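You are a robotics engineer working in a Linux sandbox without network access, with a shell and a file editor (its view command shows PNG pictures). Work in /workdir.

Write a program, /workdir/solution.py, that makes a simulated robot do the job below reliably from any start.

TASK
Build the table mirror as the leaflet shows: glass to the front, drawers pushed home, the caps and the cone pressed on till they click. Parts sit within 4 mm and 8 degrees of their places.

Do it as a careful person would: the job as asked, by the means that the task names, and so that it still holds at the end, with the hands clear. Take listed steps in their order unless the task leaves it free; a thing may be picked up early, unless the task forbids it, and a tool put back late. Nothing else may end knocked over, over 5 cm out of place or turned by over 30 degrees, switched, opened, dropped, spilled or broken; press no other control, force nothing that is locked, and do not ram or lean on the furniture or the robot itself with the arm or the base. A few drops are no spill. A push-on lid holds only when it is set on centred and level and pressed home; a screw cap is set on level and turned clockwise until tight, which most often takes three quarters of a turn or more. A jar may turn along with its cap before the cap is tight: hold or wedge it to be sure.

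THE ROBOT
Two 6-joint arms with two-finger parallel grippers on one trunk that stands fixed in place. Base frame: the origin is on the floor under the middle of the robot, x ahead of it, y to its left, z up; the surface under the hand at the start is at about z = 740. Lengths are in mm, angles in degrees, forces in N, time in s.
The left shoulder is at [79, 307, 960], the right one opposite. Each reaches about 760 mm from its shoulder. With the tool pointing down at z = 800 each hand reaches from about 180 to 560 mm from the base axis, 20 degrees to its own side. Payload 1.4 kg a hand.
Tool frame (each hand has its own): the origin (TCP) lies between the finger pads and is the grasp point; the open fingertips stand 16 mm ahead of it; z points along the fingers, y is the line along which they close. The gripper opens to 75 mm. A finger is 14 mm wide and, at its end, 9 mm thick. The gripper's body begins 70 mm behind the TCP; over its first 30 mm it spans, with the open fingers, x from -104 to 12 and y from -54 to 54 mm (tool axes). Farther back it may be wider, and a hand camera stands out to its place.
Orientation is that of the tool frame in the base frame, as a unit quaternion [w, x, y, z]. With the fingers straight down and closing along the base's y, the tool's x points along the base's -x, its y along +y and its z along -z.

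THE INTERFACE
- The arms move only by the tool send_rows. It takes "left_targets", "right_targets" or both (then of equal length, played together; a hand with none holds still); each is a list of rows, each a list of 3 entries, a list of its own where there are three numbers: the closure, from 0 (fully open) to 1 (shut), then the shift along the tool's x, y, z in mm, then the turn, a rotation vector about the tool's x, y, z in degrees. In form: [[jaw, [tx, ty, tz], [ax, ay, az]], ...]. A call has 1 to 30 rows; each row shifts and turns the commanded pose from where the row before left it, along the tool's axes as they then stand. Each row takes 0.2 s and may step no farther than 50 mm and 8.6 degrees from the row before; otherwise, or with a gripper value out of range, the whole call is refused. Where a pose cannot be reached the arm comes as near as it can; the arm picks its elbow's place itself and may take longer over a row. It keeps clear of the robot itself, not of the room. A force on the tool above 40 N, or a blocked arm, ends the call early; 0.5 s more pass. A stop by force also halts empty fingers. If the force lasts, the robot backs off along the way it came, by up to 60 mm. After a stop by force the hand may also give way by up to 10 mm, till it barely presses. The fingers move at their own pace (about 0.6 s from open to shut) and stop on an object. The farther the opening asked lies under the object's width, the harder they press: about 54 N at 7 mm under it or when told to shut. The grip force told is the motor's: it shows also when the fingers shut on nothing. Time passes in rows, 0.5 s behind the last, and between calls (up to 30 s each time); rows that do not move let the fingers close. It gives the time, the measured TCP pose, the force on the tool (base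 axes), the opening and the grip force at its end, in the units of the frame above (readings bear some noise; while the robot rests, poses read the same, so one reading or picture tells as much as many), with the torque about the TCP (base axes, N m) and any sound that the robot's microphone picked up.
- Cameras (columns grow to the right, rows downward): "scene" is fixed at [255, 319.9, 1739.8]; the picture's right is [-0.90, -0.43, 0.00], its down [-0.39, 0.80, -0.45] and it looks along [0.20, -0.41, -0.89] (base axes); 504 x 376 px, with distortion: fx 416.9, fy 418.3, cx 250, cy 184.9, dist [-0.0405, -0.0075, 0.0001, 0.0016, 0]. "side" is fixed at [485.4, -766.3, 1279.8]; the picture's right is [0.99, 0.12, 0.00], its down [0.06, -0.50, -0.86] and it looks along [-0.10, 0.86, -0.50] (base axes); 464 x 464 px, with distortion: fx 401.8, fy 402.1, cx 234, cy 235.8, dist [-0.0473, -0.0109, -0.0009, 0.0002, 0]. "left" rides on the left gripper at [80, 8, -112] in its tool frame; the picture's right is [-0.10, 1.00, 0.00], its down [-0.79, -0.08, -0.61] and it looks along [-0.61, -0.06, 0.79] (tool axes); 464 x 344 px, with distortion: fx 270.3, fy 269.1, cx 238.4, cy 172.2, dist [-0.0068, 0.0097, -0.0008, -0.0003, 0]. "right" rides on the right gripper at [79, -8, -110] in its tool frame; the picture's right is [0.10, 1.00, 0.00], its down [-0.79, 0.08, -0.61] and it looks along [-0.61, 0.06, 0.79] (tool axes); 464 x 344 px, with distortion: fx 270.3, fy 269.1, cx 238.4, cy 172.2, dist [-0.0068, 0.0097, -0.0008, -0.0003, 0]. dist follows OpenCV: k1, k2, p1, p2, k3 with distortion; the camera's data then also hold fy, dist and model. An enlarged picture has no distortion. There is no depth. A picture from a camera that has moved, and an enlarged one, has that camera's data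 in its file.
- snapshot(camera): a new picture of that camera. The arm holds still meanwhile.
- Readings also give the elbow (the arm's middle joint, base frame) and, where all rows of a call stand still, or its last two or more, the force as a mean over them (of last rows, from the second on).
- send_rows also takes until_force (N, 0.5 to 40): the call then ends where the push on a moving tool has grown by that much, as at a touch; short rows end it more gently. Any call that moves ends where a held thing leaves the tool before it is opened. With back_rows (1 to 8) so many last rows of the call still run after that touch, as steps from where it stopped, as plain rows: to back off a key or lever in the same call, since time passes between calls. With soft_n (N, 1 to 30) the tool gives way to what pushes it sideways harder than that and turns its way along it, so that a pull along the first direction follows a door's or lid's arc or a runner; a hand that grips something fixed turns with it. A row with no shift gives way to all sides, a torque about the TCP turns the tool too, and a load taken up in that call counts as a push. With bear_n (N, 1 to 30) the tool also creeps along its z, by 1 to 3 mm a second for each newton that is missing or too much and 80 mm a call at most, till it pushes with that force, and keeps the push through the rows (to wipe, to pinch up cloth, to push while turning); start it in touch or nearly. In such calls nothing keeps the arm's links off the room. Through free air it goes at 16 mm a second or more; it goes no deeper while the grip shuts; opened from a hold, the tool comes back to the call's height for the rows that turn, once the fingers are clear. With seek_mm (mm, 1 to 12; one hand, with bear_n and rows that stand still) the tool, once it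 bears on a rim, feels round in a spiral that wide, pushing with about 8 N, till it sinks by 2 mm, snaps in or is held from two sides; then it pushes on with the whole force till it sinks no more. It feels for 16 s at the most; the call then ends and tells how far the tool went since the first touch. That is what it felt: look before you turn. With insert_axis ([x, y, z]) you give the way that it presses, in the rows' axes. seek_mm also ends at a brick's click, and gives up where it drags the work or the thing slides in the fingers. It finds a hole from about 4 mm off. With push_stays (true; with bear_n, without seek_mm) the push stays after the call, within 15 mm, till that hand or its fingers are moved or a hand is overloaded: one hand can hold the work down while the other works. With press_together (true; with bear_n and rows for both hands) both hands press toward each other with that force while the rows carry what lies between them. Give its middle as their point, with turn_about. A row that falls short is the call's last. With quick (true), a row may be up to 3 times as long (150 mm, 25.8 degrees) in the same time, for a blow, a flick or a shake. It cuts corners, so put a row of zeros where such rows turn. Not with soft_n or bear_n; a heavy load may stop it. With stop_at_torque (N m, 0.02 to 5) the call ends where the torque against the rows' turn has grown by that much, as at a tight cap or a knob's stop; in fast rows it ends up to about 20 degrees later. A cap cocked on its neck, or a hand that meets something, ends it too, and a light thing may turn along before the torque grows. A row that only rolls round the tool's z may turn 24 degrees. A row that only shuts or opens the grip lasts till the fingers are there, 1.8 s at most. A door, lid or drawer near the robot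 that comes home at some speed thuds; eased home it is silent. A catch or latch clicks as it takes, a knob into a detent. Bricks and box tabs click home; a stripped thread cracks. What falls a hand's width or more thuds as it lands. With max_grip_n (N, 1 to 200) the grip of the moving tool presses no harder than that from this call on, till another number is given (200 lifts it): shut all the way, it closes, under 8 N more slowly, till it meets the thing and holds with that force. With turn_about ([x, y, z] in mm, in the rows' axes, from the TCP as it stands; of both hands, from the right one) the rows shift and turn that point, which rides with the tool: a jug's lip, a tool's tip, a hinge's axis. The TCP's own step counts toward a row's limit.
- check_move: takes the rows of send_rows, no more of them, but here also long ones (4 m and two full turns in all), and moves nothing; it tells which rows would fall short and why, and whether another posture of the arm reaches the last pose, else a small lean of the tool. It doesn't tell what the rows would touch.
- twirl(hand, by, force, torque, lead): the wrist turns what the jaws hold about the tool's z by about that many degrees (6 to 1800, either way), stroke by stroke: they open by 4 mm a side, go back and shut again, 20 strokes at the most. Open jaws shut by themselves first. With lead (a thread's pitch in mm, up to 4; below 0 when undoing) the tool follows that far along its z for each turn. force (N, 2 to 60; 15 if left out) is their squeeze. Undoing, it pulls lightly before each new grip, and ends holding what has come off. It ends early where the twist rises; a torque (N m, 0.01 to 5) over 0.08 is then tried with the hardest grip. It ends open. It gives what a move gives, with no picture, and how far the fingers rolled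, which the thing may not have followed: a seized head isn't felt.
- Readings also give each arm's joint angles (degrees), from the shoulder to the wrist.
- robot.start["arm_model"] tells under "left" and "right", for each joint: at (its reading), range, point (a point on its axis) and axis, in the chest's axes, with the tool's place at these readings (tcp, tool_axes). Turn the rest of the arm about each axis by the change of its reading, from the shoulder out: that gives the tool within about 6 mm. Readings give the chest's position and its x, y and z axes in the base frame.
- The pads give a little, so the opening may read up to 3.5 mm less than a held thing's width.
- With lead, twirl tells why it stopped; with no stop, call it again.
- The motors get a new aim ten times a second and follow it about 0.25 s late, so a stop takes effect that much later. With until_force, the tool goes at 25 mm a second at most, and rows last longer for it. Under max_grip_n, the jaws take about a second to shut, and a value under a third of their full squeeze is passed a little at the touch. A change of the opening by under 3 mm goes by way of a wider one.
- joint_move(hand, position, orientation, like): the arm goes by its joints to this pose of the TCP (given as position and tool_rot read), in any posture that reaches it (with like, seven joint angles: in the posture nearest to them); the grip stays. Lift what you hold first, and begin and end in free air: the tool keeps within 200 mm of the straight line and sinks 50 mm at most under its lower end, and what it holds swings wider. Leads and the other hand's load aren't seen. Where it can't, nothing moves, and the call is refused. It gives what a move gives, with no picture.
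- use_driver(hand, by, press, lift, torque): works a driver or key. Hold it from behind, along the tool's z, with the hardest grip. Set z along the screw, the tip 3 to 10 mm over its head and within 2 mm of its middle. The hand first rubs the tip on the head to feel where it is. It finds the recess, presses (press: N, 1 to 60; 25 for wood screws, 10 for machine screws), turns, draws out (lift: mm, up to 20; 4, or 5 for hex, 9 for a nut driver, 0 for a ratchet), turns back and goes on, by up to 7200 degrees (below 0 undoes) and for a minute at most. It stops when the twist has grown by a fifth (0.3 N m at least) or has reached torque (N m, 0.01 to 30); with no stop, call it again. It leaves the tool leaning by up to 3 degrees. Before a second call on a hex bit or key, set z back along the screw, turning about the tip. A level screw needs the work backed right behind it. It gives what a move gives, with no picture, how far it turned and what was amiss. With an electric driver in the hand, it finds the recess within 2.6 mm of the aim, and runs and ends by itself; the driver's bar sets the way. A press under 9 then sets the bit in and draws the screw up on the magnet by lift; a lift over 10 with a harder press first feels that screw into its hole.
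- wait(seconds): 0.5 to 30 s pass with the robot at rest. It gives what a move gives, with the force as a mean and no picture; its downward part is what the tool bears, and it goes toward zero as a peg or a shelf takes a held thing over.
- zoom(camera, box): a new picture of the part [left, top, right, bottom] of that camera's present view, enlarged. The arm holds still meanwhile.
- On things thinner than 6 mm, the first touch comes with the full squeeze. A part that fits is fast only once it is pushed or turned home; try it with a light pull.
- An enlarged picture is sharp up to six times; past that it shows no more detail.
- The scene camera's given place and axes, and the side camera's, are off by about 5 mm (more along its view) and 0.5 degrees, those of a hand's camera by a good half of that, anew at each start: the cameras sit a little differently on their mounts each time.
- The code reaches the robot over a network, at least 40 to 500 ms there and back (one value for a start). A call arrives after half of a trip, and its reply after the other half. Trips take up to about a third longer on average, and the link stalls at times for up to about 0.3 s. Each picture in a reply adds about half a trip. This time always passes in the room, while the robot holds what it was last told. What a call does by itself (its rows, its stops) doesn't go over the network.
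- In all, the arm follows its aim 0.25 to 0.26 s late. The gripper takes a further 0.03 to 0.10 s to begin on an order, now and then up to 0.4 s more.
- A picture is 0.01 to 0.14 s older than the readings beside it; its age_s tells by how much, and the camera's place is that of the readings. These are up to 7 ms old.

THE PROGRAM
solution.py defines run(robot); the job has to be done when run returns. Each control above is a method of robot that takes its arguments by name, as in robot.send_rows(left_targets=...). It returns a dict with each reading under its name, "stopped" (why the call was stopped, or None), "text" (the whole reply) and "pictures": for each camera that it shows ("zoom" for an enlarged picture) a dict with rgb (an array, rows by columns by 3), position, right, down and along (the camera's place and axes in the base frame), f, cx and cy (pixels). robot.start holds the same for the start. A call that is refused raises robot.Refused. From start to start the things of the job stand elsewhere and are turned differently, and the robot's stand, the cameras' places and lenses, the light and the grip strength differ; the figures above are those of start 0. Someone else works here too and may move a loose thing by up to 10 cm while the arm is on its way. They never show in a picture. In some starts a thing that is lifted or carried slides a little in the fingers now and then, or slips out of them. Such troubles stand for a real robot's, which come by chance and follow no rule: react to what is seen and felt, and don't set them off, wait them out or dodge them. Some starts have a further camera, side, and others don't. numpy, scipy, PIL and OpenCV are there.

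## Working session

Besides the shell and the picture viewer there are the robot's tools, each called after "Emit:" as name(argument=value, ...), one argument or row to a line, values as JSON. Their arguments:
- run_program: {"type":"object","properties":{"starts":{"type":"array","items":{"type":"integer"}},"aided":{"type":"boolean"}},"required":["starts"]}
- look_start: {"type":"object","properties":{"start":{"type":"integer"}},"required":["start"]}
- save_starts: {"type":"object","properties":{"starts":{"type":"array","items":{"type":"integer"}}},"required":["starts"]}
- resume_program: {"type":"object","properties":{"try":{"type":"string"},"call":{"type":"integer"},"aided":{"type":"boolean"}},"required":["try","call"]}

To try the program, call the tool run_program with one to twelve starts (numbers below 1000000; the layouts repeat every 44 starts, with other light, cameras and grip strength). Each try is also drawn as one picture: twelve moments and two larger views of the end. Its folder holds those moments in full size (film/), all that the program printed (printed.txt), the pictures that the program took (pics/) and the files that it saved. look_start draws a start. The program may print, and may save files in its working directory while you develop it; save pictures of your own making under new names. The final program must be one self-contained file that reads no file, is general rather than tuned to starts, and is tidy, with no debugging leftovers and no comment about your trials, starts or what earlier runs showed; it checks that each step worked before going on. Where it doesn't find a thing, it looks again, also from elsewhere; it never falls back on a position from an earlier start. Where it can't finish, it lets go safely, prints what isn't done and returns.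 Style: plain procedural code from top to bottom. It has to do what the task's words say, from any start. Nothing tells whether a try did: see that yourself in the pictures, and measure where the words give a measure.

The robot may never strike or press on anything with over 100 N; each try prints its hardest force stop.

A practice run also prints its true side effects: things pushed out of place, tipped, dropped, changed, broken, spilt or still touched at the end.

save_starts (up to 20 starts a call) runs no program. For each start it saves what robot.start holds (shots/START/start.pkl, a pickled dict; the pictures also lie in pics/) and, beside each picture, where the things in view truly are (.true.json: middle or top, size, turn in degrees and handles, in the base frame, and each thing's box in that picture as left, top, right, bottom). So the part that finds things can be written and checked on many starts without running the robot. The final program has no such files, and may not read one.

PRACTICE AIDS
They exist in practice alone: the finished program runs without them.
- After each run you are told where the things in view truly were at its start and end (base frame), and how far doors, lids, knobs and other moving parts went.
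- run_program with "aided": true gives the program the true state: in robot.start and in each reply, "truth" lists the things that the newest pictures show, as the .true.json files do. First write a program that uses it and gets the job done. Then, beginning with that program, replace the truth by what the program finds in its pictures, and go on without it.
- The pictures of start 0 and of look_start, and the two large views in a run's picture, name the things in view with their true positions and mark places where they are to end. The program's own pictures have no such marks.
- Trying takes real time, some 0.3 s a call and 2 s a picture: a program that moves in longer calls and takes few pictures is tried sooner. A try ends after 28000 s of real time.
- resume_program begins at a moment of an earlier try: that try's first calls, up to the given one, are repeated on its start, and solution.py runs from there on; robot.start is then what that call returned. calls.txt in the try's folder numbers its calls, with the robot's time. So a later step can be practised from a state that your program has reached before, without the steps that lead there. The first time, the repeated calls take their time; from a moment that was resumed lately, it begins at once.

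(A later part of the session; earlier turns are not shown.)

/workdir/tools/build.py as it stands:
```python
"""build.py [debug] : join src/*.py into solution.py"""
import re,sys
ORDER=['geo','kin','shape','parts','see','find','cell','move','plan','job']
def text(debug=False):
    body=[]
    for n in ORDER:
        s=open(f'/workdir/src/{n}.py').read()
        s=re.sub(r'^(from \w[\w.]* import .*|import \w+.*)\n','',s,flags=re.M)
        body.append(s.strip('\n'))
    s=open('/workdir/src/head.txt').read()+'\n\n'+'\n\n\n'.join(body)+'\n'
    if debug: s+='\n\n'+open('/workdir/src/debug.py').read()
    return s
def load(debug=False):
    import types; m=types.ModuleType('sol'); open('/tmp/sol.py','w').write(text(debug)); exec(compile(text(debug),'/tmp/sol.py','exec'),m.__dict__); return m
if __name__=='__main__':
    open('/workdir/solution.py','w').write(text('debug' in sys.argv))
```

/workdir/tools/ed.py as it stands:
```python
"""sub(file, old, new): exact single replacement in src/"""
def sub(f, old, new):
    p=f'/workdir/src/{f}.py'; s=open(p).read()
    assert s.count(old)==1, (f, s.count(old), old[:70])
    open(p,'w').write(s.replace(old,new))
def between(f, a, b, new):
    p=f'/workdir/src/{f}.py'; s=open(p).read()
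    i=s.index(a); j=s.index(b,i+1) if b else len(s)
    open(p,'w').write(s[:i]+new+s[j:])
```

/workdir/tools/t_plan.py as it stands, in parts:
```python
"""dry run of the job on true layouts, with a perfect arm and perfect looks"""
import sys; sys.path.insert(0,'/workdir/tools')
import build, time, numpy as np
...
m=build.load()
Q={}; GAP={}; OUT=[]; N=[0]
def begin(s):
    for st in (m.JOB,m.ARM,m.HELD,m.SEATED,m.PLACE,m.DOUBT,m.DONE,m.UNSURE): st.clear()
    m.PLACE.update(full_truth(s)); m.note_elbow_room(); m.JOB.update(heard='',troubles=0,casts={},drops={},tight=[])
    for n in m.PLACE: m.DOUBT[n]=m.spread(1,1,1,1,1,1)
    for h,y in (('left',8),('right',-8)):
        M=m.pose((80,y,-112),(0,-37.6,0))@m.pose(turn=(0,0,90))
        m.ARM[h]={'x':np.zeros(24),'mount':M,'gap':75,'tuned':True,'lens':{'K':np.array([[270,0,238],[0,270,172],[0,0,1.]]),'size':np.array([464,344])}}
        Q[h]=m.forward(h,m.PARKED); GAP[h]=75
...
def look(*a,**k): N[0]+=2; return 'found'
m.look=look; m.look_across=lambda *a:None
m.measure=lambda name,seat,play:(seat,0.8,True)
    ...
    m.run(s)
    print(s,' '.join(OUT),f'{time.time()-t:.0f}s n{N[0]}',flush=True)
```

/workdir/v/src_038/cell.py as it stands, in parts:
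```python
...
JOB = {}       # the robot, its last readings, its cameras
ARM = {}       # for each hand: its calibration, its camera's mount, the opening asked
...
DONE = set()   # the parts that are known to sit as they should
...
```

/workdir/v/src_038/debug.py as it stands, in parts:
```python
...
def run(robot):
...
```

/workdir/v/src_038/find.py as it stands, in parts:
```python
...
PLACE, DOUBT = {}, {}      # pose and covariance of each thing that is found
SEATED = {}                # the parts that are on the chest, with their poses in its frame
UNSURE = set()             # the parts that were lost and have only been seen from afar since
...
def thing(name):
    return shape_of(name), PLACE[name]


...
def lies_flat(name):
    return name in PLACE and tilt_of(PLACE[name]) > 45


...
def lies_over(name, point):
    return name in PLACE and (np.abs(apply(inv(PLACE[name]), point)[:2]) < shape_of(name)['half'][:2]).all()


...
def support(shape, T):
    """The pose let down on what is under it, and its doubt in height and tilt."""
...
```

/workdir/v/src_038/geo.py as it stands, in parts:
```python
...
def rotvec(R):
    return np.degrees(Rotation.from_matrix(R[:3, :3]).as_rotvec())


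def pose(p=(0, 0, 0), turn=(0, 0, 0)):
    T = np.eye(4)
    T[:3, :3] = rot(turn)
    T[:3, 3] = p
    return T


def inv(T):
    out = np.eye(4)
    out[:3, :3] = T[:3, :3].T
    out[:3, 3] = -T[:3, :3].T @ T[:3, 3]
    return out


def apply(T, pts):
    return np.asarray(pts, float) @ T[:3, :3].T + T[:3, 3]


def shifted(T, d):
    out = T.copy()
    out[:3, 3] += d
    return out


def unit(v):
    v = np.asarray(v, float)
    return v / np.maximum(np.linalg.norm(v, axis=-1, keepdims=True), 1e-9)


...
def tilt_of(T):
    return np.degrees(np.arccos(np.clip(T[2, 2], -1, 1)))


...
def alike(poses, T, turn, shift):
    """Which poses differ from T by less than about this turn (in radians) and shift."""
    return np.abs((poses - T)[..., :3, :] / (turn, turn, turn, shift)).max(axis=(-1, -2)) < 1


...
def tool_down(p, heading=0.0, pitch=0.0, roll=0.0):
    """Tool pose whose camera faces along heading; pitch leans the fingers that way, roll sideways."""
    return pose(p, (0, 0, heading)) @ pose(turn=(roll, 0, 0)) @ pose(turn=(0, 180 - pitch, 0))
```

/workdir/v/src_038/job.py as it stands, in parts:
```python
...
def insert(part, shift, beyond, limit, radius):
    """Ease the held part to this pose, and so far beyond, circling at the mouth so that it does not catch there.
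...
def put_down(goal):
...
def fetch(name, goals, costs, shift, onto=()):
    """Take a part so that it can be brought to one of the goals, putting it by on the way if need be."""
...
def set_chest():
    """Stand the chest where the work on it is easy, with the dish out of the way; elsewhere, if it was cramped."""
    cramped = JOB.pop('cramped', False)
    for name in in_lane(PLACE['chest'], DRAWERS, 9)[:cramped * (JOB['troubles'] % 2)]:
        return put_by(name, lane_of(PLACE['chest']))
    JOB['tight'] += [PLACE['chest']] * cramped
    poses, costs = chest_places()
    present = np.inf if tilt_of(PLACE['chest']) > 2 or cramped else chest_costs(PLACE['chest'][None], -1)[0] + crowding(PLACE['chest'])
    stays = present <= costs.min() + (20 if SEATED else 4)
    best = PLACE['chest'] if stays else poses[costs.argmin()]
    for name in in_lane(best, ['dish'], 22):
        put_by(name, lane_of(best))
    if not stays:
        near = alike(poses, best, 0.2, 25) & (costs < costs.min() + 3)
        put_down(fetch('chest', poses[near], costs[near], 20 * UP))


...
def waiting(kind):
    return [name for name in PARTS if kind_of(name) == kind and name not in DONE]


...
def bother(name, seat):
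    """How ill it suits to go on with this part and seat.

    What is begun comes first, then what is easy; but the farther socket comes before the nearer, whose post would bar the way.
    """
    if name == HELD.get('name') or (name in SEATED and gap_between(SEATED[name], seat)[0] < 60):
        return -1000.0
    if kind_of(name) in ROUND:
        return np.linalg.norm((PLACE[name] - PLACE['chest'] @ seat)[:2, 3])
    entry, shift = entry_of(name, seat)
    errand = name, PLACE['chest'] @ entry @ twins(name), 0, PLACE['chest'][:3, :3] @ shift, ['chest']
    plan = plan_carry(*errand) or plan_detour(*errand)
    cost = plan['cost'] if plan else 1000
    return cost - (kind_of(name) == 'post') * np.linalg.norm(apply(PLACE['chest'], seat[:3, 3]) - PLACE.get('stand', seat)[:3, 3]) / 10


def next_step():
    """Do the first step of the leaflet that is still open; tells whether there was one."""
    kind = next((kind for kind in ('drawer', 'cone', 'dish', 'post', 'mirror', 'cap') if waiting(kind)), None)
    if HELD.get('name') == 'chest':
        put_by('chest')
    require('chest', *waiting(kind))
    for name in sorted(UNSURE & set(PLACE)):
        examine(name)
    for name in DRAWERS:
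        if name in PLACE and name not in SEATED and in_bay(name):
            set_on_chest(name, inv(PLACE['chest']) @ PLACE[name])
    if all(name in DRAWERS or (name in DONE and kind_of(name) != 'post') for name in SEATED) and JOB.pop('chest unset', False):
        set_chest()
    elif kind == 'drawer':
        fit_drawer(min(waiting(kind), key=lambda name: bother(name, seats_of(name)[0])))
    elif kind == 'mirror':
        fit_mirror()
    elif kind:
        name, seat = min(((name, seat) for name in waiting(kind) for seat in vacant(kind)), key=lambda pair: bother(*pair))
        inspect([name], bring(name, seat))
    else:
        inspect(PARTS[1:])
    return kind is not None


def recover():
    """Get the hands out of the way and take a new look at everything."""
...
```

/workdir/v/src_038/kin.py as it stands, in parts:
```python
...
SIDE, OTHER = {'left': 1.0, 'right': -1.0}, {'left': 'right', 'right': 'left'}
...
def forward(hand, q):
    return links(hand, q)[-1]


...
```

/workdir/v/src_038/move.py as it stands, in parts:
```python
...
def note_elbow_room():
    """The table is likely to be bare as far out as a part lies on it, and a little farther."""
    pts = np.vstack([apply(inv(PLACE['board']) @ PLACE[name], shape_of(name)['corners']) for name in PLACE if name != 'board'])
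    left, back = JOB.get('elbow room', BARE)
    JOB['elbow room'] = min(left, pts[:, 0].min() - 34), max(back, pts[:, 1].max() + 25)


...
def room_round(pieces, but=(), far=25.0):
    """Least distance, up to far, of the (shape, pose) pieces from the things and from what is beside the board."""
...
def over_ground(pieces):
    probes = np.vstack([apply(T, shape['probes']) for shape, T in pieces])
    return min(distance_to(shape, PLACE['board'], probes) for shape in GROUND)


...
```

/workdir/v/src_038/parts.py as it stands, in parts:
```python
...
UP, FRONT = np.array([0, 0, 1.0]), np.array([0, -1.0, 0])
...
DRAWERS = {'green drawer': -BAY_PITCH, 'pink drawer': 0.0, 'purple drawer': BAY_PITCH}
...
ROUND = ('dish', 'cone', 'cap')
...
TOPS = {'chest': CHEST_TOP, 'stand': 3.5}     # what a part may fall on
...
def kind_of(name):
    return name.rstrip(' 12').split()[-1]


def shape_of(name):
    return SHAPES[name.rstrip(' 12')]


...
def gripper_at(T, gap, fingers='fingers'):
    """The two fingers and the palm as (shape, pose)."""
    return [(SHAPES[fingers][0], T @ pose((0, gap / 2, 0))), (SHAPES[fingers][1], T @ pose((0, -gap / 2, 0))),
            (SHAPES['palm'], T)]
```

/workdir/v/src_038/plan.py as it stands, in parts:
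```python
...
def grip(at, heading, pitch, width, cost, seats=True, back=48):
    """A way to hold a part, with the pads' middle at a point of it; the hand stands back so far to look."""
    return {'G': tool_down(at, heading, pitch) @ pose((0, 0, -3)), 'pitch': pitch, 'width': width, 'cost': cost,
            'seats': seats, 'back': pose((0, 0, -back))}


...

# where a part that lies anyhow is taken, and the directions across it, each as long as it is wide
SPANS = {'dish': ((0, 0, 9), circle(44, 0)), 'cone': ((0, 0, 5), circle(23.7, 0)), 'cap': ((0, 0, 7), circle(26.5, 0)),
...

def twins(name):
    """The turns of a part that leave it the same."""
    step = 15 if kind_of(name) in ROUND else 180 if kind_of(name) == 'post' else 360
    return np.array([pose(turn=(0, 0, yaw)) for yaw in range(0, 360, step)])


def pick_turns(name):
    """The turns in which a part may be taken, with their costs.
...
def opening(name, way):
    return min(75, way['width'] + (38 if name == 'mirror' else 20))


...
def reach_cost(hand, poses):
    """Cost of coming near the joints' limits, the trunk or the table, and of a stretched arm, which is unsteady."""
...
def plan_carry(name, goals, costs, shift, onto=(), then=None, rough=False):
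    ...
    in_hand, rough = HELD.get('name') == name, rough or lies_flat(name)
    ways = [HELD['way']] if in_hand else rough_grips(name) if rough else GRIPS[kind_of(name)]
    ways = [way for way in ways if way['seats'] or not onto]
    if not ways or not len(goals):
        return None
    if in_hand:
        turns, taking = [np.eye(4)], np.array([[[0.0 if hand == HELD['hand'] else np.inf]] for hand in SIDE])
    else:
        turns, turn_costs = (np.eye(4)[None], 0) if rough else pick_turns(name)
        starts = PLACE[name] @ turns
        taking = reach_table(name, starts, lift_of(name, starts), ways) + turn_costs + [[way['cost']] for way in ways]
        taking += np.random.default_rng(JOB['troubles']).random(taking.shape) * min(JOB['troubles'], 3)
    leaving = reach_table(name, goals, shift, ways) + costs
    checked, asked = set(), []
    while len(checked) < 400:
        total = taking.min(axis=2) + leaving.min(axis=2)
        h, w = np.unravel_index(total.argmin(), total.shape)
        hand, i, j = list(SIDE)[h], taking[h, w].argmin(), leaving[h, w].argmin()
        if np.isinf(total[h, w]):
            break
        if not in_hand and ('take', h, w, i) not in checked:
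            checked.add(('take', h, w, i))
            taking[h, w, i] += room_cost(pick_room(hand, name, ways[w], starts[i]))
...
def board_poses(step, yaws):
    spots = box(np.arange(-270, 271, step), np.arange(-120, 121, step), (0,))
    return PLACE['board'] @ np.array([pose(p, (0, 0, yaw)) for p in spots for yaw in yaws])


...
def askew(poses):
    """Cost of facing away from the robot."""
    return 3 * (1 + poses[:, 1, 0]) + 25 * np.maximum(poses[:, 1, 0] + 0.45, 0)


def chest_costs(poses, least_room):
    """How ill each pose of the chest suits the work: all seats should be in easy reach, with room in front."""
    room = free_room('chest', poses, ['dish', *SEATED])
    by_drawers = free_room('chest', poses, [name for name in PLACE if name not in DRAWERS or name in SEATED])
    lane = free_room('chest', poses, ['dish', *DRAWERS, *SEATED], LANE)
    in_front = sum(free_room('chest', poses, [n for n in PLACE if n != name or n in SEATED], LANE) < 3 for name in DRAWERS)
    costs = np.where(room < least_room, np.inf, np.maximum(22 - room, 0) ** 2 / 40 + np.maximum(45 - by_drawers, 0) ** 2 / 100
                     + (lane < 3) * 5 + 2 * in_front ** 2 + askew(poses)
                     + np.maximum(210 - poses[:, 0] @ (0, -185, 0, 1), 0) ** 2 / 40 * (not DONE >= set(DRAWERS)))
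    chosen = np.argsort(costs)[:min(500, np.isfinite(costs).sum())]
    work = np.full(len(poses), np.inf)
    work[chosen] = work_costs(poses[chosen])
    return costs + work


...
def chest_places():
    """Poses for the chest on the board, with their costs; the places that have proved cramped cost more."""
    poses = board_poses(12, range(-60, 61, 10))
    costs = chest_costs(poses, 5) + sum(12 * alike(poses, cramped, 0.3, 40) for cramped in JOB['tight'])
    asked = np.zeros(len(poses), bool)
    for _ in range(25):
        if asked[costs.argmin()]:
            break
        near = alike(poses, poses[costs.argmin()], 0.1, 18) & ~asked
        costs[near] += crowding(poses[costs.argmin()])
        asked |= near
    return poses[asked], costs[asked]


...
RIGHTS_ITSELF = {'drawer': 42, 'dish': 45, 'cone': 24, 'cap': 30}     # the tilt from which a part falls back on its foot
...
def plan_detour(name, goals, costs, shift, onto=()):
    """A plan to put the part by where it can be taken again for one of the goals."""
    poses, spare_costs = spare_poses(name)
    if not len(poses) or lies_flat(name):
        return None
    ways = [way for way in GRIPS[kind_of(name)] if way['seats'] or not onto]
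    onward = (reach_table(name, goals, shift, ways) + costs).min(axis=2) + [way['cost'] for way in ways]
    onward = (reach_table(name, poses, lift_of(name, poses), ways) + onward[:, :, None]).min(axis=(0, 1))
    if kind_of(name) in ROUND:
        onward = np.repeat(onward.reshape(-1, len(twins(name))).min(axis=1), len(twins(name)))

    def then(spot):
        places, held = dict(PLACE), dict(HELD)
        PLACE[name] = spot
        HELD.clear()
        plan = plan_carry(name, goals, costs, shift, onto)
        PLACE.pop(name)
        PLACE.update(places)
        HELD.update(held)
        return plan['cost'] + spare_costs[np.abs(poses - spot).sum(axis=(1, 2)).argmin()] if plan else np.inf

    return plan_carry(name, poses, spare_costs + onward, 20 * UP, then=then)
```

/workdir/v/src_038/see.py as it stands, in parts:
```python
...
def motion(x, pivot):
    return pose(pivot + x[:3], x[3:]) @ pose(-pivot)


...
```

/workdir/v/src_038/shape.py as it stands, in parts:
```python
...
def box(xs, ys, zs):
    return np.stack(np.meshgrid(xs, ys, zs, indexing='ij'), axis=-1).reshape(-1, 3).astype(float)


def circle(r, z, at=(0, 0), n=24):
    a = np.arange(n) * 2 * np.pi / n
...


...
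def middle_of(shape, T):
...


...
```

```bash
cd /workdir && cat > tools/t_fall.py <<'E'
"""dry run of the rescue of a part that fell near its way: t_fall.py KIND TRIES START..."""
import sys; sys.path.insert(0,'/workdir/tools')
from t_plan import *
import copy, pickle, os
class Stop(Exception): pass
STORES=('JOB','ARM','HELD','SEATED','PLACE','DOUBT','DONE','UNSURE')
def snap(): return copy.deepcopy({k:getattr(m,k) for k in STORES})
def load(S):
    for k in STORES: getattr(m,k).clear(); getattr(m,k).update(copy.deepcopy(S[k]))
    for h in m.SIDE: Q[h]=m.forward(h,m.PARKED); GAP[h]=75; m.ARM[h].pop('way out',None); m.ARM[h]['aim']=None
def stages(s):
    f=f'/workdir/v/stages_{s}.pkl'
    if not os.path.exists(f):
        out=[]; b=m.bring
        def bring(name,seat): out.append((name,seat,snap())); return b(name,seat)
        m.bring=bring; m.run(s); m.bring=b
        pickle.dump(out,open(f,'wb'))
    return pickle.load(open(f,'rb'))
def examine(n):
    m.UNSURE.discard(n); T=m.PLACE[n]
    if m.tilt_of(T)<=m.RIGHTS_ITSELF.get(m.kind_of(n),0)+1 or ROLLED:
        T=m.pose(T[:3,3],np.degrees(np.arccos(T[2,2]))*m.unit(np.cross(T[:3,2],m.UP)+1e-9))@m.pose(turn=m.rotvec(T))
        m.PLACE[n]=m.support(m.shape_of(n),T)[0]
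    ROLLED.clear()
ROLLED=[]
m.examine=examine
if hasattr(m,'roll_upright'):
    _ru=m.roll_upright
    def roll_upright(*a): ROLLED.append(1); OUT.append('roll'); return _ru(*a)
    m.roll_upright=roll_upright
kind,tries=sys.argv[1],int(sys.argv[2])
TILTS={'post':[(90,0,0),(0,90,0)],'cap':[(146,0,0)],'cone':[(103.5,0,0)],'dish':[(180,0,0)],'drawer':[(0,90,0),(0,-90,0),(180,0,0)]}[kind]
for s in map(int,sys.argv[3:]):
    sts=[x for x in stages(s) if m.kind_of(x[0])==kind]
    for k in range(tries):
        rng=np.random.default_rng(100*s+k); name,seat,S=sts[k%len(sts)]; load(S)
        a,b=m.PLACE[name][:3,3],(m.PLACE['chest']@seat)[:3,3]; sh=m.shape_of(name)
        while True:
            p=a+(b-a)*rng.random()+np.r_[rng.normal(0,55,2),0]
            T=m.pose(turn=(0,0,rng.uniform(0,360)))@m.pose(turn=TILTS[rng.integers(len(TILTS))])
            T=m.shifted(T,p-m.apply(T,sh['middle']))
            if m.lies_over('chest',p) or p[0]<215: continue
            T=m.support(sh,T)[0]
            if m.room_round([(sh,m.shifted(T,2*m.UP))],[name])>1: break
        m.PLACE[name]=T; m.note_elbow_room(); OUT.clear(); t=time.time(); m.JOB['troubles']=1
        where=m.apply(m.inv(m.PLACE['board'])@T,sh['middle']).round()[:2]
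        while m.JOB['troubles']<7 and name not in m.DONE:
            try:
                m.recover()
                for _ in range(8):
                    if name not in m.DONE: m.next_step()
            except m.SETBACKS as e: OUT.append('['+str(e).replace('the ','')[-22:]+']'); m.JOB['troubles']+=1
        print('OK ' if name in m.DONE else 'BAD',s,k,where,' '.join(o for o in OUT if o[0]!='/')[:230],f'{time.time()-t:.0f}s',flush=True)
E
export OMP_NUM_THREADS=1; (timeout 560 python3 tools/t_fall.py post 4 0 1 2 3 4 5 > /tmp/f1.txt 2>&1 & timeout 560 python3 tools/t_fall.py post 4 6 7 8 9 10 11 > /tmp/f2.txt 2>&1; wait); cat /tmp/f1.txt /tmp/f2.txt | cut -c1-200
```

```text
BAD 0 0 [63. 96.] post:Rp24c1 ['views'] post:Rp24c1 ['views'] post:Rp48c1 ['views'] post:Rp24c1 ['views'] post:Rp36c1 NOWATCH ['views'] post:Rp36c1 NOWATCH ['views'] 7s
BAD 0 1 [-89.  59.] [ost 1 cannot be put by] ches:Rp0c8 >@(412,-75,-109) post:Rp24c1 ['views'] post:Lp36c1 ['views'] post:Rp24c1 ['views'] post:Rp24c1 NOWATCH ['views'] post:Lp36c1 NOWATCH ['views'] 6
BAD 0 2 [41. 91.] post:Rp32c14 > post:Lp-8c2 ['views'] post:Rp24c1 ['views'] post:Rp48c1 ['views'] post:Rp24c1 ['views'] post:Rp36c1 NOWATCH ['views'] post:Rp36c1 NOWATCH ['views'] 5s
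BAD 0 3 [-53.  93.] [ost 1 cannot be put by] ches:Rp0c8 >@(412,-75,-109) post:Rp24c1 ['views'] post:Lp36c1 ['views'] post:Rp24c1 ['views'] post:Rp24c1 NOWATCH ['views'] post:Lp36c1 NOWATCH ['views'] 7
BAD 1 0 [178.  51.] post:Lp36c1 ['views'] post:Lp24c1 ['views'] post:Lp24c0 ['views'] post:Lp24c2 ['views'] post:Lp24c0 NOWATCH ['views'] post:Lp12c1 NOWATCH ['views'] 9s
BAD 1 1 [-91.  -4.] post:Lp48c3 ['views'] post:Lp24c1 ['views'] post:Lp24c0 ['views'] post:Lp24c2 ['views'] post:Lp24c0 NOWATCH ['views'] post:Lp12c1 NOWATCH ['views'] 6s
BAD 1 2 [-133.  102.] post:Lp16c16 > post:Lp8c14 > post:Lp8c14 > post:Lp8c13 > post:Lp8c14 > [e brought to its place] ches:Lp12c6 >@(310,140,-95) post:Lp36c1 ['views'] post:Lp24c0 ['views'] post:Lp12c
BAD 1 3 [-110.  141.] [ost 1 cannot be put by] ches:Lp12c6 >@(310,140,-95) post:Lp36c1 ['views'] post:Lp24c0 ['views'] post:Lp12c1 ['views'] post:Lp24c0 NOWATCH ['views'] post:Lp12c1 NOWATCH ['views']
BAD 2 0 [176.  60.] post:Lp48c2 ['views'] post:Lp24c1 ['views'] post:Lp24c0 ['views'] post:Lp48c2 ['views'] post:Lp24c0 NOWATCH ['views'] post:Lp36c1 NOWATCH ['views'] 8s
BAD 2 1 [-182.   24.] post:Lp16c14 > post:Lp-8c6 ['views'] post:Lp36c1 ['views'] post:Lp24c0 ['views'] post:Lp48c2 ['views'] post:Lp24c0 NOWATCH ['views'] post:Lp36c1 NOWATCH ['views'] 5s
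BAD 2 2 [-106.   73.] [ost 2 cannot be put by] ches:Lp12c7 >@(395,1,-93) post:Rp24c1 ['views'] post:Lp24c0 ['views'] post:Rp24c1 ['views'] post:Lp24c0 NOWATCH ['views'] post:Lp12c1 NOWATCH ['views'] 7
BAD 2 3 [-189.  106.] post:Lp32c14 > post:Lp16c1 ['views'] post:Lp24c1 ['views'] post:Lp24c0 ['views'] post:Lp48c2 ['views'] post:Lp24c0 NOWATCH ['views'] post:Lp36c1 NOWATCH ['views'] 5s
BAD 3 0 [145.  32.] post:Rp36c1 ['views'] post:Lp24c1 ['views'] post:Lp24c0 ['views'] post:Lp24c2 ['views'] post:Lp24c0 NOWATCH ['views'] post:Lp12c1 NOWATCH ['views'] 9s
BAD 3 1 [-182.   73.] post:Lp24c1 ['views'] post:Lp24c1 ['views'] post:Lp24c0 ['views'] post:Lp24c2 ['views'] post:Lp24c0 NOWATCH ['views'] post:Lp12c1 NOWATCH ['views'] 5s
BAD 3 2 [-145.   31.] [ost 1 cannot be put by] ches:Lp12c6 >@(295,8,-92) post:Lp32c1 ['views'] post:Lp24c0 ['views'] post:Rp24c1 NOWATCH ['views'] post:Lp24c0 NOWATCH ['views'] post:Lp12c1 NOWATCH ['v
BAD 3 3 [-77.  16.] [ost 1 cannot be put by] ches:Lp12c6 >@(299,140,-92) post:Rp36c2 NOWATCH ['views'] post:Lp36c1 ['views'] post:Lp12c1 ['views'] post:Lp24c0 NOWATCH ['views'] post:Lp12c1 NOWATCH ['v
BAD 4 0 [ 33. 122.] post:Rp36c1 ['views'] post:Lp36c1 ['views'] post:Lp24c1 ['views'] post:Lp24c1 ['views'] post:Lp36c1 NOWATCH ['views'] post:Rp36c1 NOWATCH ['views'] 7s
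BAD 4 1 [-63. 131.] post:Lp48c5 > post:Lp24c1 ['views'] post:Lp36c1 ['views'] post:Lp24c1 ['views'] post:Lp24c1 ['views'] post:Lp36c1 NOWATCH ['views'] post:Rp36c1 NOWATCH ['views'] 6s
BAD 4 2 [-83. 147.] post:Lp40c7 > post:Lp24c1 ['views'] post:Lp36c1 ['views'] post:Lp24c1 ['views'] post:Lp24c1 ['views'] post:Lp36c1 NOWATCH ['views'] post:Rp36c1 NOWATCH ['views'] 6s
BAD 4 3 [  3. 132.] [ost 1 cannot be put by] ches:Rp0c6 >@(341,97,-90) post:Rp48c1 NOWATCH ['views'] post:Lp36c1 ['views'] post:Lp24c2 ['views'] post:Lp24c0 NOWATCH ['views'] post:Lp12c1 NOWATCH ['vie
BAD 5 0 [-135.   98.] post:Lp48c2 ['views'] post:Lp24c1 ['views'] post:Lp24c0 ['views'] post:Lp24c2 ['views'] post:Lp24c0 NOWATCH ['views'] post:Lp12c1 NOWATCH ['views'] 7s
BAD 5 1 [-150.  139.] [ost 1 cannot be put by] ches:Lp12c6 >@(303,131,-91) post:Rp48c1 NOWATCH ['views'] post:Lp36c1 ['views'] post:Lp12c1 ['views'] post:Lp24c0 NOWATCH ['views'] post:Lp12c1 NOWATCH [
BAD 5 2 [-164.  132.] post:Lp32c15 > post:Lp8c14 > post:Rp-8c5 ['views'] post:Lp36c1 ['views'] post:Lp24c0 ['views'] post:Lp24c2 ['views'] post:Lp24c0 NOWATCH ['views'] post:Lp12c1 NOWATCH ['views'] 5
BAD 5 3 [-28.   8.] [ost 1 cannot be put by] ches:Lp12c6 >@(303,131,-91) post:Rp48c1 NOWATCH ['views'] post:Lp36c1 ['views'] post:Lp12c1 ['views'] post:Lp24c0 NOWATCH ['views'] post:Lp12c1 NOWATCH ['v
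BAD 6 0 [-161.   61.] post:Lp48c4 ['views'] post:Lp24c1 ['views'] post:Lp24c1 ['views'] post:Lp48c2 ['views'] post:Lp24c0 NOWATCH ['views'] post:Lp12c1 NOWATCH ['views'] 6s
BAD 6 1 [-110.  138.] post:Lp32c4 ['views'] post:Lp24c1 ['views'] post:Lp24c1 ['views'] post:Lp48c2 ['views'] post:Lp24c0 NOWATCH ['views'] post:Lp12c1 NOWATCH ['views'] 4s
BAD 6 2 [-186.  116.] post:Lp40c7 > post:Lp24c0 ['views'] post:Lp24c1 ['views'] post:Lp24c1 ['views'] post:Lp48c2 ['views'] post:Lp24c0 NOWATCH ['views'] post:Lp12c1 NOWATCH ['views'] 5s
BAD 6 3 [-169.   55.] post:Lp8c13 > post:Lp-8c2 ['views'] post:Lp36c1 ['views'] post:Lp24c1 ['views'] post:Lp48c2 ['views'] post:Lp24c0 NOWATCH ['views'] post:Lp12c1 NOWATCH ['views'] 4s
BAD 7 0 [213.  -3.] post:Rp48c3 ['views'] post:Lp24c1 ['views'] post:Lp24c0 ['views'] post:Lp24c2 ['views'] post:Lp24c0 NOWATCH ['views'] post:Lp12c1 NOWATCH ['views'] 7s
BAD 7 1 [-118.   48.] [ost 1 cannot be put by] ches:Lp12c6 >@(333,108,-90) post:Rp48c1 NOWATCH ['views'] post:Lp36c1 ['views'] post:Lp24c2 ['views'] post:Lp24c0 NOWATCH ['views'] post:Lp12c1 NOWATCH [
BAD 7 2 [-186.  159.] post:Lp-8c15 > post:Lp16c2 ['views'] post:Lp24c1 ['views'] post:Lp24c0 ['views'] post:Lp24c2 ['views'] post:Lp24c0 NOWATCH ['views'] post:Lp12c1 NOWATCH ['views'] 5s
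BAD 7 3 [-16. 144.] [ost 1 cannot be put by] ches:Lp12c6 >@(333,108,-90) post:Rp48c1 NOWATCH ['views'] post:Lp36c1 ['views'] post:Lp24c2 ['views'] post:Lp24c0 NOWATCH ['views'] post:Lp12c1 NOWATCH ['v
BAD 8 0 [  -2. -117.] post:Rp36c1 ['views'] post:Lp24c1 ['views'] post:Lp36c2 ['views'] post:Lp48c2 ['views'] post:Rp48c1 NOWATCH ['views'] post:Rp36c1 NOWATCH ['views'] 8s
BAD 8 1 [-187.   63.] post:Lp-8c2 ['views'] post:Lp36c1 ['views'] post:Lp36c2 ['views'] post:Lp48c2 ['views'] post:Rp48c1 NOWATCH ['views'] post:Rp36c1 NOWATCH ['views'] 5s
BAD 8 2 [-91. 159.] [ost 1 cannot be put by] ches:Rp12c7 >@(341,-52,-89) post:Rp24c1 ['views'] post:Lp36c1 ['views'] post:Rp24c1 ['views'] post:Lp24c0 NOWATCH ['views'] post:Lp12c1 NOWATCH ['views'] 7
BAD 8 3 [-152.   85.] post:Lp40c2 > post:Lp24c1 ['views'] post:Lp24c1 ['views'] post:Lp36c2 ['views'] post:Lp48c2 ['views'] post:Rp48c1 NOWATCH ['views'] post:Rp36c1 NOWATCH ['views'] 5s
BAD 9 0 [179.  72.] post:Rp48c2 ['views'] post:Lp24c1 ['views'] post:Lp24c0 ['views'] post:Lp24c2 ['views'] post:Lp24c0 NOWATCH ['views'] post:Lp36c1 NOWATCH ['views'] 7s
BAD 9 1 [-171.    5.] post:Lp-16c1 ['views'] post:Lp36c1 ['views'] post:Lp24c0 ['views'] post:Lp24c2 ['views'] post:Lp24c0 NOWATCH ['views'] post:Lp36c1 NOWATCH ['views'] 5s
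BAD 9 2 [-56. 158.] [ost 1 cannot be put by] ches:Lp12c6 >@(331,109,-91) post:Rp48c2 NOWATCH ['views'] post:Lp36c1 ['views'] post:Lp24c2 ['views'] post:Lp24c0 NOWATCH ['views'] post:Lp12c1 NOWATCH ['v
BAD 9 3 [-141.   90.] post:Lp40c5 ['views'] post:Lp24c1 ['views'] post:Lp24c0 ['views'] post:Lp24c2 ['views'] post:Lp24c0 NOWATCH ['views'] post:Lp36c1 NOWATCH ['views'] 4s
BAD 10 0 [41. 69.] post:Rp48c4 ['views'] post:Lp24c1 ['views'] post:Lp24c0 ['views'] post:Lp24c2 ['views'] post:Lp24c0 NOWATCH ['views'] post:Lp12c1 NOWATCH ['views'] 6s
BAD 10 1 [-185.   20.] post:Lp48c2 > post:Lp24c0 ['views'] post:Lp24c1 ['views'] post:Lp24c0 ['views'] post:Lp24c2 ['views'] post:Lp24c0 NOWATCH ['views'] post:Lp12c1 NOWATCH ['views'] 5s
BAD 10 2 [-141.  -75.] post:Lp32c1 ['views'] post:Lp24c1 ['views'] post:Lp24c0 ['views'] post:Lp24c2 ['views'] post:Lp24c0 NOWATCH ['views'] post:Lp12c1 NOWATCH ['views'] 5s
BAD 10 3 [-99.  96.] post:Lp32c15 > post:Lp16c2 ['views'] post:Lp24c1 ['views'] post:Lp24c0 ['views'] post:Lp24c2 ['views'] post:Lp24c0 NOWATCH ['views'] post:Lp12c1 NOWATCH ['views'] 5s
BAD 11 0 [60. 48.] post:Rp36c1 ['views'] post:Lp24c1 ['views'] post:Lp24c0 ['views'] post:Lp24c2 ['views'] post:Lp24c0 NOWATCH ['views'] post:Lp36c1 NOWATCH ['views'] 8s
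BAD 11 1 [-143. -131.] post:Lp-16c1 ['views'] post:Lp36c1 ['views'] post:Lp24c0 ['views'] post:Lp24c2 ['views'] post:Lp24c0 NOWATCH ['views'] post:Lp36c1 NOWATCH ['views'] 5s
BAD 11 2 [-194.   -2.] post:Lp16c14 > post:Lp8c14 > post:Rp40c4 > post:Lp24c0 ['views'] post:Lp24c1 ['views'] post:Lp24c0 ['views'] post:Lp24c2 ['views'] post:Lp24c0 NOWATCH ['views'] post:Lp36c1 NOWA
BAD 11 3 [-150.    8.] post:Lp24c14 > post:Lp16c2 ['views'] post:Lp24c1 ['views'] post:Lp24c0 ['views'] post:Lp24c2 ['views'] post:Lp24c0 NOWATCH ['views'] post:Lp36c1 NOWATCH ['views'] 5s
```

```bash
cd /workdir && sed -i 's/^m.look=look; /m.look=look; m.check_fork=lambda *a:None; /' tools/t_plan.py && rm v/stages_*.pkl && cat > tools/fall.sh <<'E'
# fall.sh KIND TRIES : dry rescues on layouts 0-11
export OMP_NUM_THREADS=1; cd /workdir
timeout 560 python3 tools/t_fall.py $1 $2 0 1 2 3 4 5 > /tmp/f1.txt 2>&1 &
timeout 560 python3 tools/t_fall.py $1 $2 6 7 8 9 10 11 > /tmp/f2.txt 2>&1; wait
cat /tmp/f1.txt /tmp/f2.txt > /tmp/f.txt
echo $1: ok $(grep -c '^OK' /tmp/f.txt) bad $(grep -c '^BAD' /tmp/f.txt) with chest moves $(grep -c 'ches:' /tmp/f.txt) put downs $(grep -o ' > ' /tmp/f.txt | wc -l)
grep -v '^OK' /tmp/f.txt | cut -c1-170 | head -${3:-10}
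E
sh tools/fall.sh post 6
```

```text
post: ok 23 bad 49 with chest moves 0 put downs 53
BAD 0 1 [210.  10.] [ost 2 cannot be put by] [ost 2 cannot be put by] [ost 2 cannot be put by] [ost 2 cannot be put by] [ost 2 cannot be put by] [ost 2 cannot be put by] 
BAD 0 4 [-103.   34.] post:Rp24c1 [ost 1 cannot be put by] [ost 1 cannot be put by] [ost 1 cannot be put by] [ost 1 cannot be put by] [ost 1 cannot be put by] [ost 1 cann
BAD 1 0 [178.  51.] post:Lp36c1 [ost 1 cannot be put by] [ost 1 cannot be put by] [ost 1 cannot be put by] [ost 1 cannot be put by] [ost 1 cannot be put by] [ost 1 cannot
BAD 1 2 [179. 144.] post:Lp36c1 [ost 1 cannot be put by] [ost 1 cannot be put by] [ost 1 cannot be put by] [ost 1 cannot be put by] [ost 1 cannot be put by] [ost 1 cannot
BAD 1 3 [208.   0.] [ost 2 cannot be put by] [ost 2 cannot be put by] [ost 2 cannot be put by] [ost 2 cannot be put by] [ost 2 cannot be put by] [ost 2 cannot be put by] 
BAD 1 4 [ -9. 151.] post:Lp36c1 [ost 1 cannot be put by] [ost 1 cannot be put by] [ost 1 cannot be put by] [ost 1 cannot be put by] [ost 1 cannot be put by] [ost 1 cannot
BAD 1 5 [257.  40.] [ost 2 cannot be put by] [ost 2 cannot be put by] [ost 2 cannot be put by] [ost 2 cannot be put by] [ost 2 cannot be put by] [ost 2 cannot be put by] 
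BAD 2 0 [176.  60.] post:Lp48c2 [ost 2 cannot be put by] [ost 2 cannot be put by] [ost 2 cannot be put by] [ost 2 cannot be put by] [ost 2 cannot be put by] [ost 2 cannot
BAD 2 1 [193. -57.] [ost 1 cannot be put by] [ost 1 cannot be put by] [ost 1 cannot be put by] [ost 1 cannot be put by] [ost 1 cannot be put by] [ost 1 cannot be put by] 
BAD 2 2 [-103.   49.] post:Lp48c2 [ost 2 cannot be put by] [ost 2 cannot be put by] [ost 2 cannot be put by] [ost 2 cannot be put by] [ost 2 cannot be put by] [ost 2 cann
```

```bash
cd /workdir && cat > /tmp/e.py <<'E'
import sys; sys.path.insert(0,'/workdir/tools')
from ed import *
between('plan',"# where a part that lies anyhow is taken","def twins(name):",'''# how far up its axis a part that lies anyhow may be taken, and the directions across it, each as long as it is wide
SPANS = {'dish': ([(0, 0, 9)], circle(44, 0)), 'cone': ([(0, 0, 5)], circle(23.7, 0)), 'cap': ([(0, 0, 8)], circle(26.5, 0)),
         'post': (box((0,), (0,), (58, 16, 92)), [(13.8, 0, 0), (-13.8, 0, 0), (0, 13.8, 0), (0, -13.8, 0)]),
         'drawer': ([(0, 42, 16)], [(58, 0, 0), (-58, 0, 0), (0, 0, 31.2), (0, 0, -31.2)])}


def rough_turns(name):
    """The turns in which a part that lies anyhow may be taken, with their costs: a post swings round as the fingers close."""
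    angles = np.array((0, -17, 17, -34, 34) if kind_of(name) == 'post' and lies_flat(name) else (0,))
    part = PLACE[name]
    return np.array([inv(part) @ motion(np.r_[0, 0, 0, angle * UP], middle_of(*thing(name))) @ part for angle in angles]), (angles / 16) ** 2


def rough_grips(name):
    """The ways in reach to take a part however it lies: across it, with the fingertips just clear of what it lies on."""
    part, ways = PLACE[name], []
    ats, spans = SPANS.get(kind_of(name), ([], []))
    for (k, at), span, pitch in product(enumerate(ats), spans, range(-40, 57, 8)):
        y, width = part[:3, :3] @ unit(span), np.linalg.norm(span)
        T = tool_down(apply(part, at), np.degrees(np.arctan2(-y[0], y[1])), pitch, np.degrees(np.arcsin(y[2])))
        T = shifted(T @ pose((0, 0, -3)), 5 * UP)
        turned_tools = part @ rough_turns(name)[0] @ inv(part) @ T
        if abs(y[2]) < 0.4 and any(np.isfinite(reach_cost(hand, [turned_tools] * 2)).any() for hand in SIDE):
            fingers = gripper_at(T, width + 20, 'hulls')[:2]
            room = min(over_ground(fingers), room_round(fingers, set(PLACE) - set(TOPS)))
            ways.append(dict(grip(at, 0, pitch, width, abs(pitch - 8) / 30 + 8 * abs(y[2]) + 3 * bool(k), kind_of(name) == 'post' and not k),
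                             G=inv(part) @ shifted(T, np.clip(3.5 - room, 0, 8) * UP)))
    return ways


''')
sub('plan',"(np.eye(4)[None], 0) if rough else pick_turns(name)","rough_turns(name) if rough else pick_turns(name)")
sub('plan',"(38 if name == 'mirror' else 20)","(38 if name == 'mirror' or (kind_of(name) == 'post' and lies_flat(name)) else 20)")
sub('plan',"while len(checked) < 400:","while len(checked) < (1200 if rough else 400):")
sub('plan',"""    chosen = np.argsort(costs)[:min(500""","""    for name in filter(lies_flat, PLACE):
        costs += np.maximum(260 - np.linalg.norm(poses[:, :2, 3] - middle_of(*thing(name))[:2] + (40, 0), axis=1), 0) / 6
    chosen = np.argsort(costs)[:min(500""")
sub('job',"""    if kind_of(name) in ROUND:
        return np.linalg.norm((PLACE""","""    if lies_flat(name):
        return -500.0
    if kind_of(name) in ROUND:
        return np.linalg.norm((PLACE""")
sub('job',"What is begun comes first, then what is easy;","What is begun comes first, then what has fallen, then what is easy;")
sub('job',"""    if all(name in DRAWERS or (name in DONE and kind_of(name) != 'post') for name in SEATED) and JOB.pop('chest unset', False):""",
"""    if waiting('post') and set(SEATED) <= DONE | set(DRAWERS) and JOB.pop('chest unset', False):""")
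E
python3 /tmp/e.py; head -12 src/geo.py; cat src/head.txt; grep -n "def motion" -A6 src/geo.py; cat tools/build.py
```

```text
import numpy as np
import cv2
from scipy.spatial.transform import Rotation


# ---------------------------------------------------------------- rigid motions (mm, degrees)

def rot(vec):
    return cv2.Rodrigues(np.radians(np.asarray(vec, float)))[0]


def rotvec(R):
"""Build the table mirror as the leaflet shows.

The fixed camera finds the parts by laying their shapes on its pictures. The hand cameras then tell where
the hands truly are, and guide each part into its seat.
"""
import cv2
import numpy as np
from scipy.linalg import block_diag
from scipy.spatial import ConvexHull
from scipy.spatial.transform import Rotation
"""build.py [debug] : join src/*.py into solution.py"""
import re,sys
ORDER=['geo','kin','shape','parts','see','find','cell','move','plan','job']
def text(debug=False):
    body=[]
    for n in ORDER:
        s=open(f'/workdir/src/{n}.py').read()
        s=re.sub(r'^(from \w[\w.]* import .*|import \w+.*)\n','',s,flags=re.M)
        body.append(s.strip('\n'))
    s=open('/workdir/src/head.txt').read()+'\n\n'+'\n\n\n'.join(body)+'\n'
    if debug: s+='\n\n'+open('/workdir/src/debug.py').read()
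    return s
def load(debug=False):
    import types; m=types.ModuleType('sol'); open('/tmp/sol.py','w').write(text(debug)); exec(compile(text(debug),'/tmp/sol.py','exec'),m.__dict__); return m
if __name__=='__main__':
    open('/workdir/solution.py','w').write(text('debug' in sys.argv))
```

```bash
cd /workdir && cat > /tmp/e.py <<'E'
import sys; sys.path.insert(0,'/workdir/tools')
from ed import *
sub('plan',"""    for name in filter(lies_flat, PLACE):
        costs += np.maximum(260 - np.linalg.norm(poses[:, :2, 3] - middle_of(*thing(name))[:2] + (40, 0), axis=1), 0) / 6
""","")
sub('plan',"def chest_costs(poses, least_room):","def chest_costs(poses, least_room, extra=0):")
sub('plan',"+ (lane < 3) * 5 + 2 * in_front ** 2 + askew(poses)\n","+ (lane < 3) * 5 + 2 * in_front ** 2 + askew(poses) + extra\n")
sub('plan','''with their costs; the places that have proved cramped cost more."""
    poses = board_poses(12, range(-60, 61, 10))
    costs = chest_costs(poses, 5) + sum(12 * alike(poses, cramped, 0.3, 40) for cramped in JOB['tight'])
''','''with their costs; places that have proved cramped, or are by a fallen part, cost more."""
    poses = board_poses(12, range(-60, 61, 10))
    distances = (np.linalg.norm(poses[:, :2, 3] - middle_of(*thing(name))[:2] + (40, 0), axis=1) for name in filter(lies_flat, PLACE))
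    costs = chest_costs(poses, 5, sum(np.maximum(260 - distance, 0) / 6 for distance in distances)
                        + sum(12 * alike(poses, cramped, 0.3, 40) for cramped in JOB['tight']))
''')
E
python3 /tmp/e.py; sed -i 's/^import cv2\nimport numpy/X/; s/^import cv2$/from itertools import product\n\nimport cv2/' src/head.txt; sed -i '1i from itertools import product' src/geo.py; cat src/head.txt | tail -8; sh tools/fall.sh post 6
```

```text
"""
from itertools import product

import cv2
import numpy as np
from scipy.linalg import block_diag
from scipy.spatial import ConvexHull
from scipy.spatial.transform import Rotation
post: ok 64 bad 8 with chest moves 18 put downs 65
BAD 1 0 [178.  51.] [ost 1 cannot be put by] ches:Lp12c6 >@(311,152,-95) [ost 1 cannot be put by] ches:Lp12c7 >@(318,236,-95) [ost 1 cannot be put by] ches:Lp12c7 >@(363,
BAD 1 2 [179. 144.] [ost 1 cannot be put by] ches:Lp12c6 >@(310,140,-95) [ost 1 cannot be put by] ches:Lp12c6 >@(306,92,-95) [ost 1 cannot be put by] ches:Lp12c7 >@(318,2
BAD 2 0 [176.  60.] [ost 2 cannot be put by] ches:Lp12c9 >@(401,121,-93) [ost 2 cannot be put by] ches:Lp12c9 >@(448,95,-103) [ost 2 cannot be put by] ches:Lp12c10 >@(427
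BAD 4 2 [181.  55.] [ost 1 cannot be put by] ches:Rp0c6 >@(341,109,-90) [ost 1 cannot be put by] ches:Lp12c6 >@(365,121,-110) [ost 1 cannot be put by] ches:Lp12c7 >@(341,
BAD 4 3 [309.  78.] [ost 2 cannot be put by] ches:Rp0c6 >@(341,97,-90) [ost 2 cannot be put by] ches:Rp12c6 >@(341,49,-90) [ost 2 cannot be put by] ches:Rp0c6 >@(389,49,-
BAD 5 2 [-69. 150.] [ost 1 cannot be put by] ches:Lp12c1 >@(446,57,-91) [e brought to its place] [ost 1 cannot be put by] ches:Lp12c1 >@(446,57,-91) [e brought to its pla
BAD 6 5 [324.  56.] [ost 2 cannot be put by] ches:Lp24c7 >@(355,87,-94) [ost 2 cannot be put by] ches:Rp12c6 >@(400,48,-94) [ost 2 cannot be put by] ches:Rp0c6 >@(351,39,
BAD 9 0 [179.  72.] [ost 1 cannot be put by] ches:Lp12c6 >@(331,109,-91) [ost 1 cannot be put by] ches:Lp12c7 >@(330,61,-91) [ost 1 cannot be put by] ches:Rp0c6 >@(378,73
```

```bash
cd /workdir && cat > /tmp/e.py <<'E'
import sys; sys.path.insert(0,'/workdir/tools')
from ed import *
sub('job',"""        put_down(fetch('chest', poses[near], costs[near], 20 * UP))
""","""        JOB['tight'].append(best)     # unless the chest gets there
        put_down(fetch('chest', poses[near], costs[near], 20 * UP))
        JOB['tight'].pop()
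""")
E
python3 /tmp/e.py; sh tools/fall.sh cone 3 5; sh tools/fall.sh drawer 3 6
```

```text
cone: ok 27 bad 9 with chest moves 18 put downs 113
BAD 0 2 [ 225. -114.] [cone cannot be put by] ches:Rp12c9 >@(387,-3,-89) [cone cannot be put by] ches:Lp12c9 >@(424,-51,-89) [cone cannot be put by] ches:Rp0c9 >@(386,45,
BAD 3 2 [126.  27.] [cone cannot be put by] ches:Lp12c6 >@(299,140,-92) [cone cannot be put by] dish:Lp12c1 > ches:Lp12c7 >@(347,126,-102) [cone cannot be put by] ches:Rp
BAD 4 2 [ 313. -123.] [cone cannot be put by] ches:Rp12c7 >@(341,61,-90) [cone cannot be put by] ches:Lp12c7 >@(341,109,-90) [cone cannot be put by] ches:Rp0c7 >@(389,49,
BAD 5 0 [147. -59.] [cone cannot be put by] ches:Lp12c6 >@(303,143,-91) [cone cannot be put by] dish:Lp12c0 > ches:Lp12c6 >@(327,143,-111) [cone cannot be put by] ches:Lp
BAD 5 1 [160. -34.] [cone cannot be put by] ches:Lp12c6 >@(303,131,-91) [cone cannot be put by] dish:Lp12c0 > ches:Lp12c6 >@(327,131,-111) [cone cannot be put by] ches:Lp
Still running in the background as job /tmp/bash_jobs.1000/8a28132bb8b9 (pid 9578).
```

```bash
cd /workdir && sh tools/fall.sh dish 2 5; head -5 /tmp/f.txt | cut -c1-170
```

```text
dish: ok 30 bad 2 with chest moves 6 put downs 91
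Lp3c2 > ches:Lp12c20 >@(468,170,-92) gree:Lp8c17 > gree:Lp16c17 > gree:Lp16c17 > gree:Lp16c17 > gree:Lp16c17 > [e brought to its  85s
BAD 4 2 [ -88. -132.] gree:Lp0c17 > gree:Lp0c16 > gree:Lp8c16 > gree:Lp8c16 > gree:Lp8c16 > [e brought to its place] ches:Lp24c17 >@(509,37,-90) gree:Lp8c16 > gree:Rp24c1
 by] ches:Lp24c14 >@(483,-31,-112) [rawer cannot be put by] dish:Rp30c5 > ches:Lp36c16 >@(495,-19,-142) [rawer cannot be put by] dish:Rp30c6 > ches:Rp0c18 >@(543,-9,-132)
BAD 11 1 [ -22. -170.] gree:Lp16c23 > gree:Lp16c20 > gree:Lp16c20 > gree:Lp16c20 > gree:Lp16c20 > [e brought to its place] ches:Lp24c15 >@(483,-31,-112) gree:Lp16c20 > gr
OK  0 0 [-116.    7.] dish:Lp48c16 > dish:Lp-32c4 > dish:Lp37c1 24s
OK  0 1 [-118.   68.] dish:Lp48c15 > dish:Rp48c4 > dish:Rp22c0 20s
OK  1 0 [-198.  113.] dish:Lp48c16 > dish:Lp-8c15 > dish:Lp16c7 > dish:Lp3c1 38s
OK  1 1 [-64. -49.] dish:Lp48c15 > dish:Lp-8c15 > dish:Lp16c9 > dish:Lp-5c1 50s
OK  2 0 [-133.   99.] dish:Lp48c16 > dish:Lp16c10 > dish:Lp12c0 19s
```

```bash
sleep 200; cat /tmp/bash_jobs.1000/8a28132bb8b9/rc; tail -8 /tmp/bash_jobs.1000/8a28132bb8b9/stdout | cut -c1-150; pgrep -f t_fall | wc -l
```

```text
0
BAD 4 2 [ 313. -123.] [cone cannot be put by] ches:Rp12c7 >@(341,61,-90) [cone cannot be put by] ches:Lp12c7 >@(341,109,-90) [cone cannot be put by] c
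BAD 5 0 [147. -59.] [cone cannot be put by] ches:Lp12c6 >@(303,143,-91) [cone cannot be put by] dish:Lp12c0 > ches:Lp12c6 >@(327,143,-111) [cone canno
BAD 5 1 [160. -34.] [cone cannot be put by] ches:Lp12c6 >@(303,131,-91) [cone cannot be put by] dish:Lp12c0 > ches:Lp12c6 >@(327,131,-111) [cone canno
drawer: ok 31 bad 2 with chest moves 6 put downs 93
Lp3c2 > ches:Lp12c20 >@(468,170,-92) gree:Lp8c17 > gree:Lp16c17 > gree:Lp16c17 > gree:Lp16c17 > gree:Lp16c17 > [e brought to its  85s
BAD 4 2 [ -88. -132.] gree:Lp0c17 > gree:Lp0c16 > gree:Lp8c16 > gree:Lp8c16 > gree:Lp8c16 > [e brought to its place] ches:Lp24c17 >@(509,37,-90) gree:
 by] ches:Lp24c14 >@(483,-31,-112) [rawer cannot be put by] dish:Rp30c5 > ches:Lp36c16 >@(495,-19,-142) [rawer cannot be put by] dish:Rp30c6 > ches:Rp
BAD 11 1 [ -22. -170.] gree:Lp16c23 > gree:Lp16c20 > gree:Lp16c20 > gree:Lp16c20 > gree:Lp16c20 > [e brought to its place] ches:Lp24c15 >@(483,-31,-11
0
```

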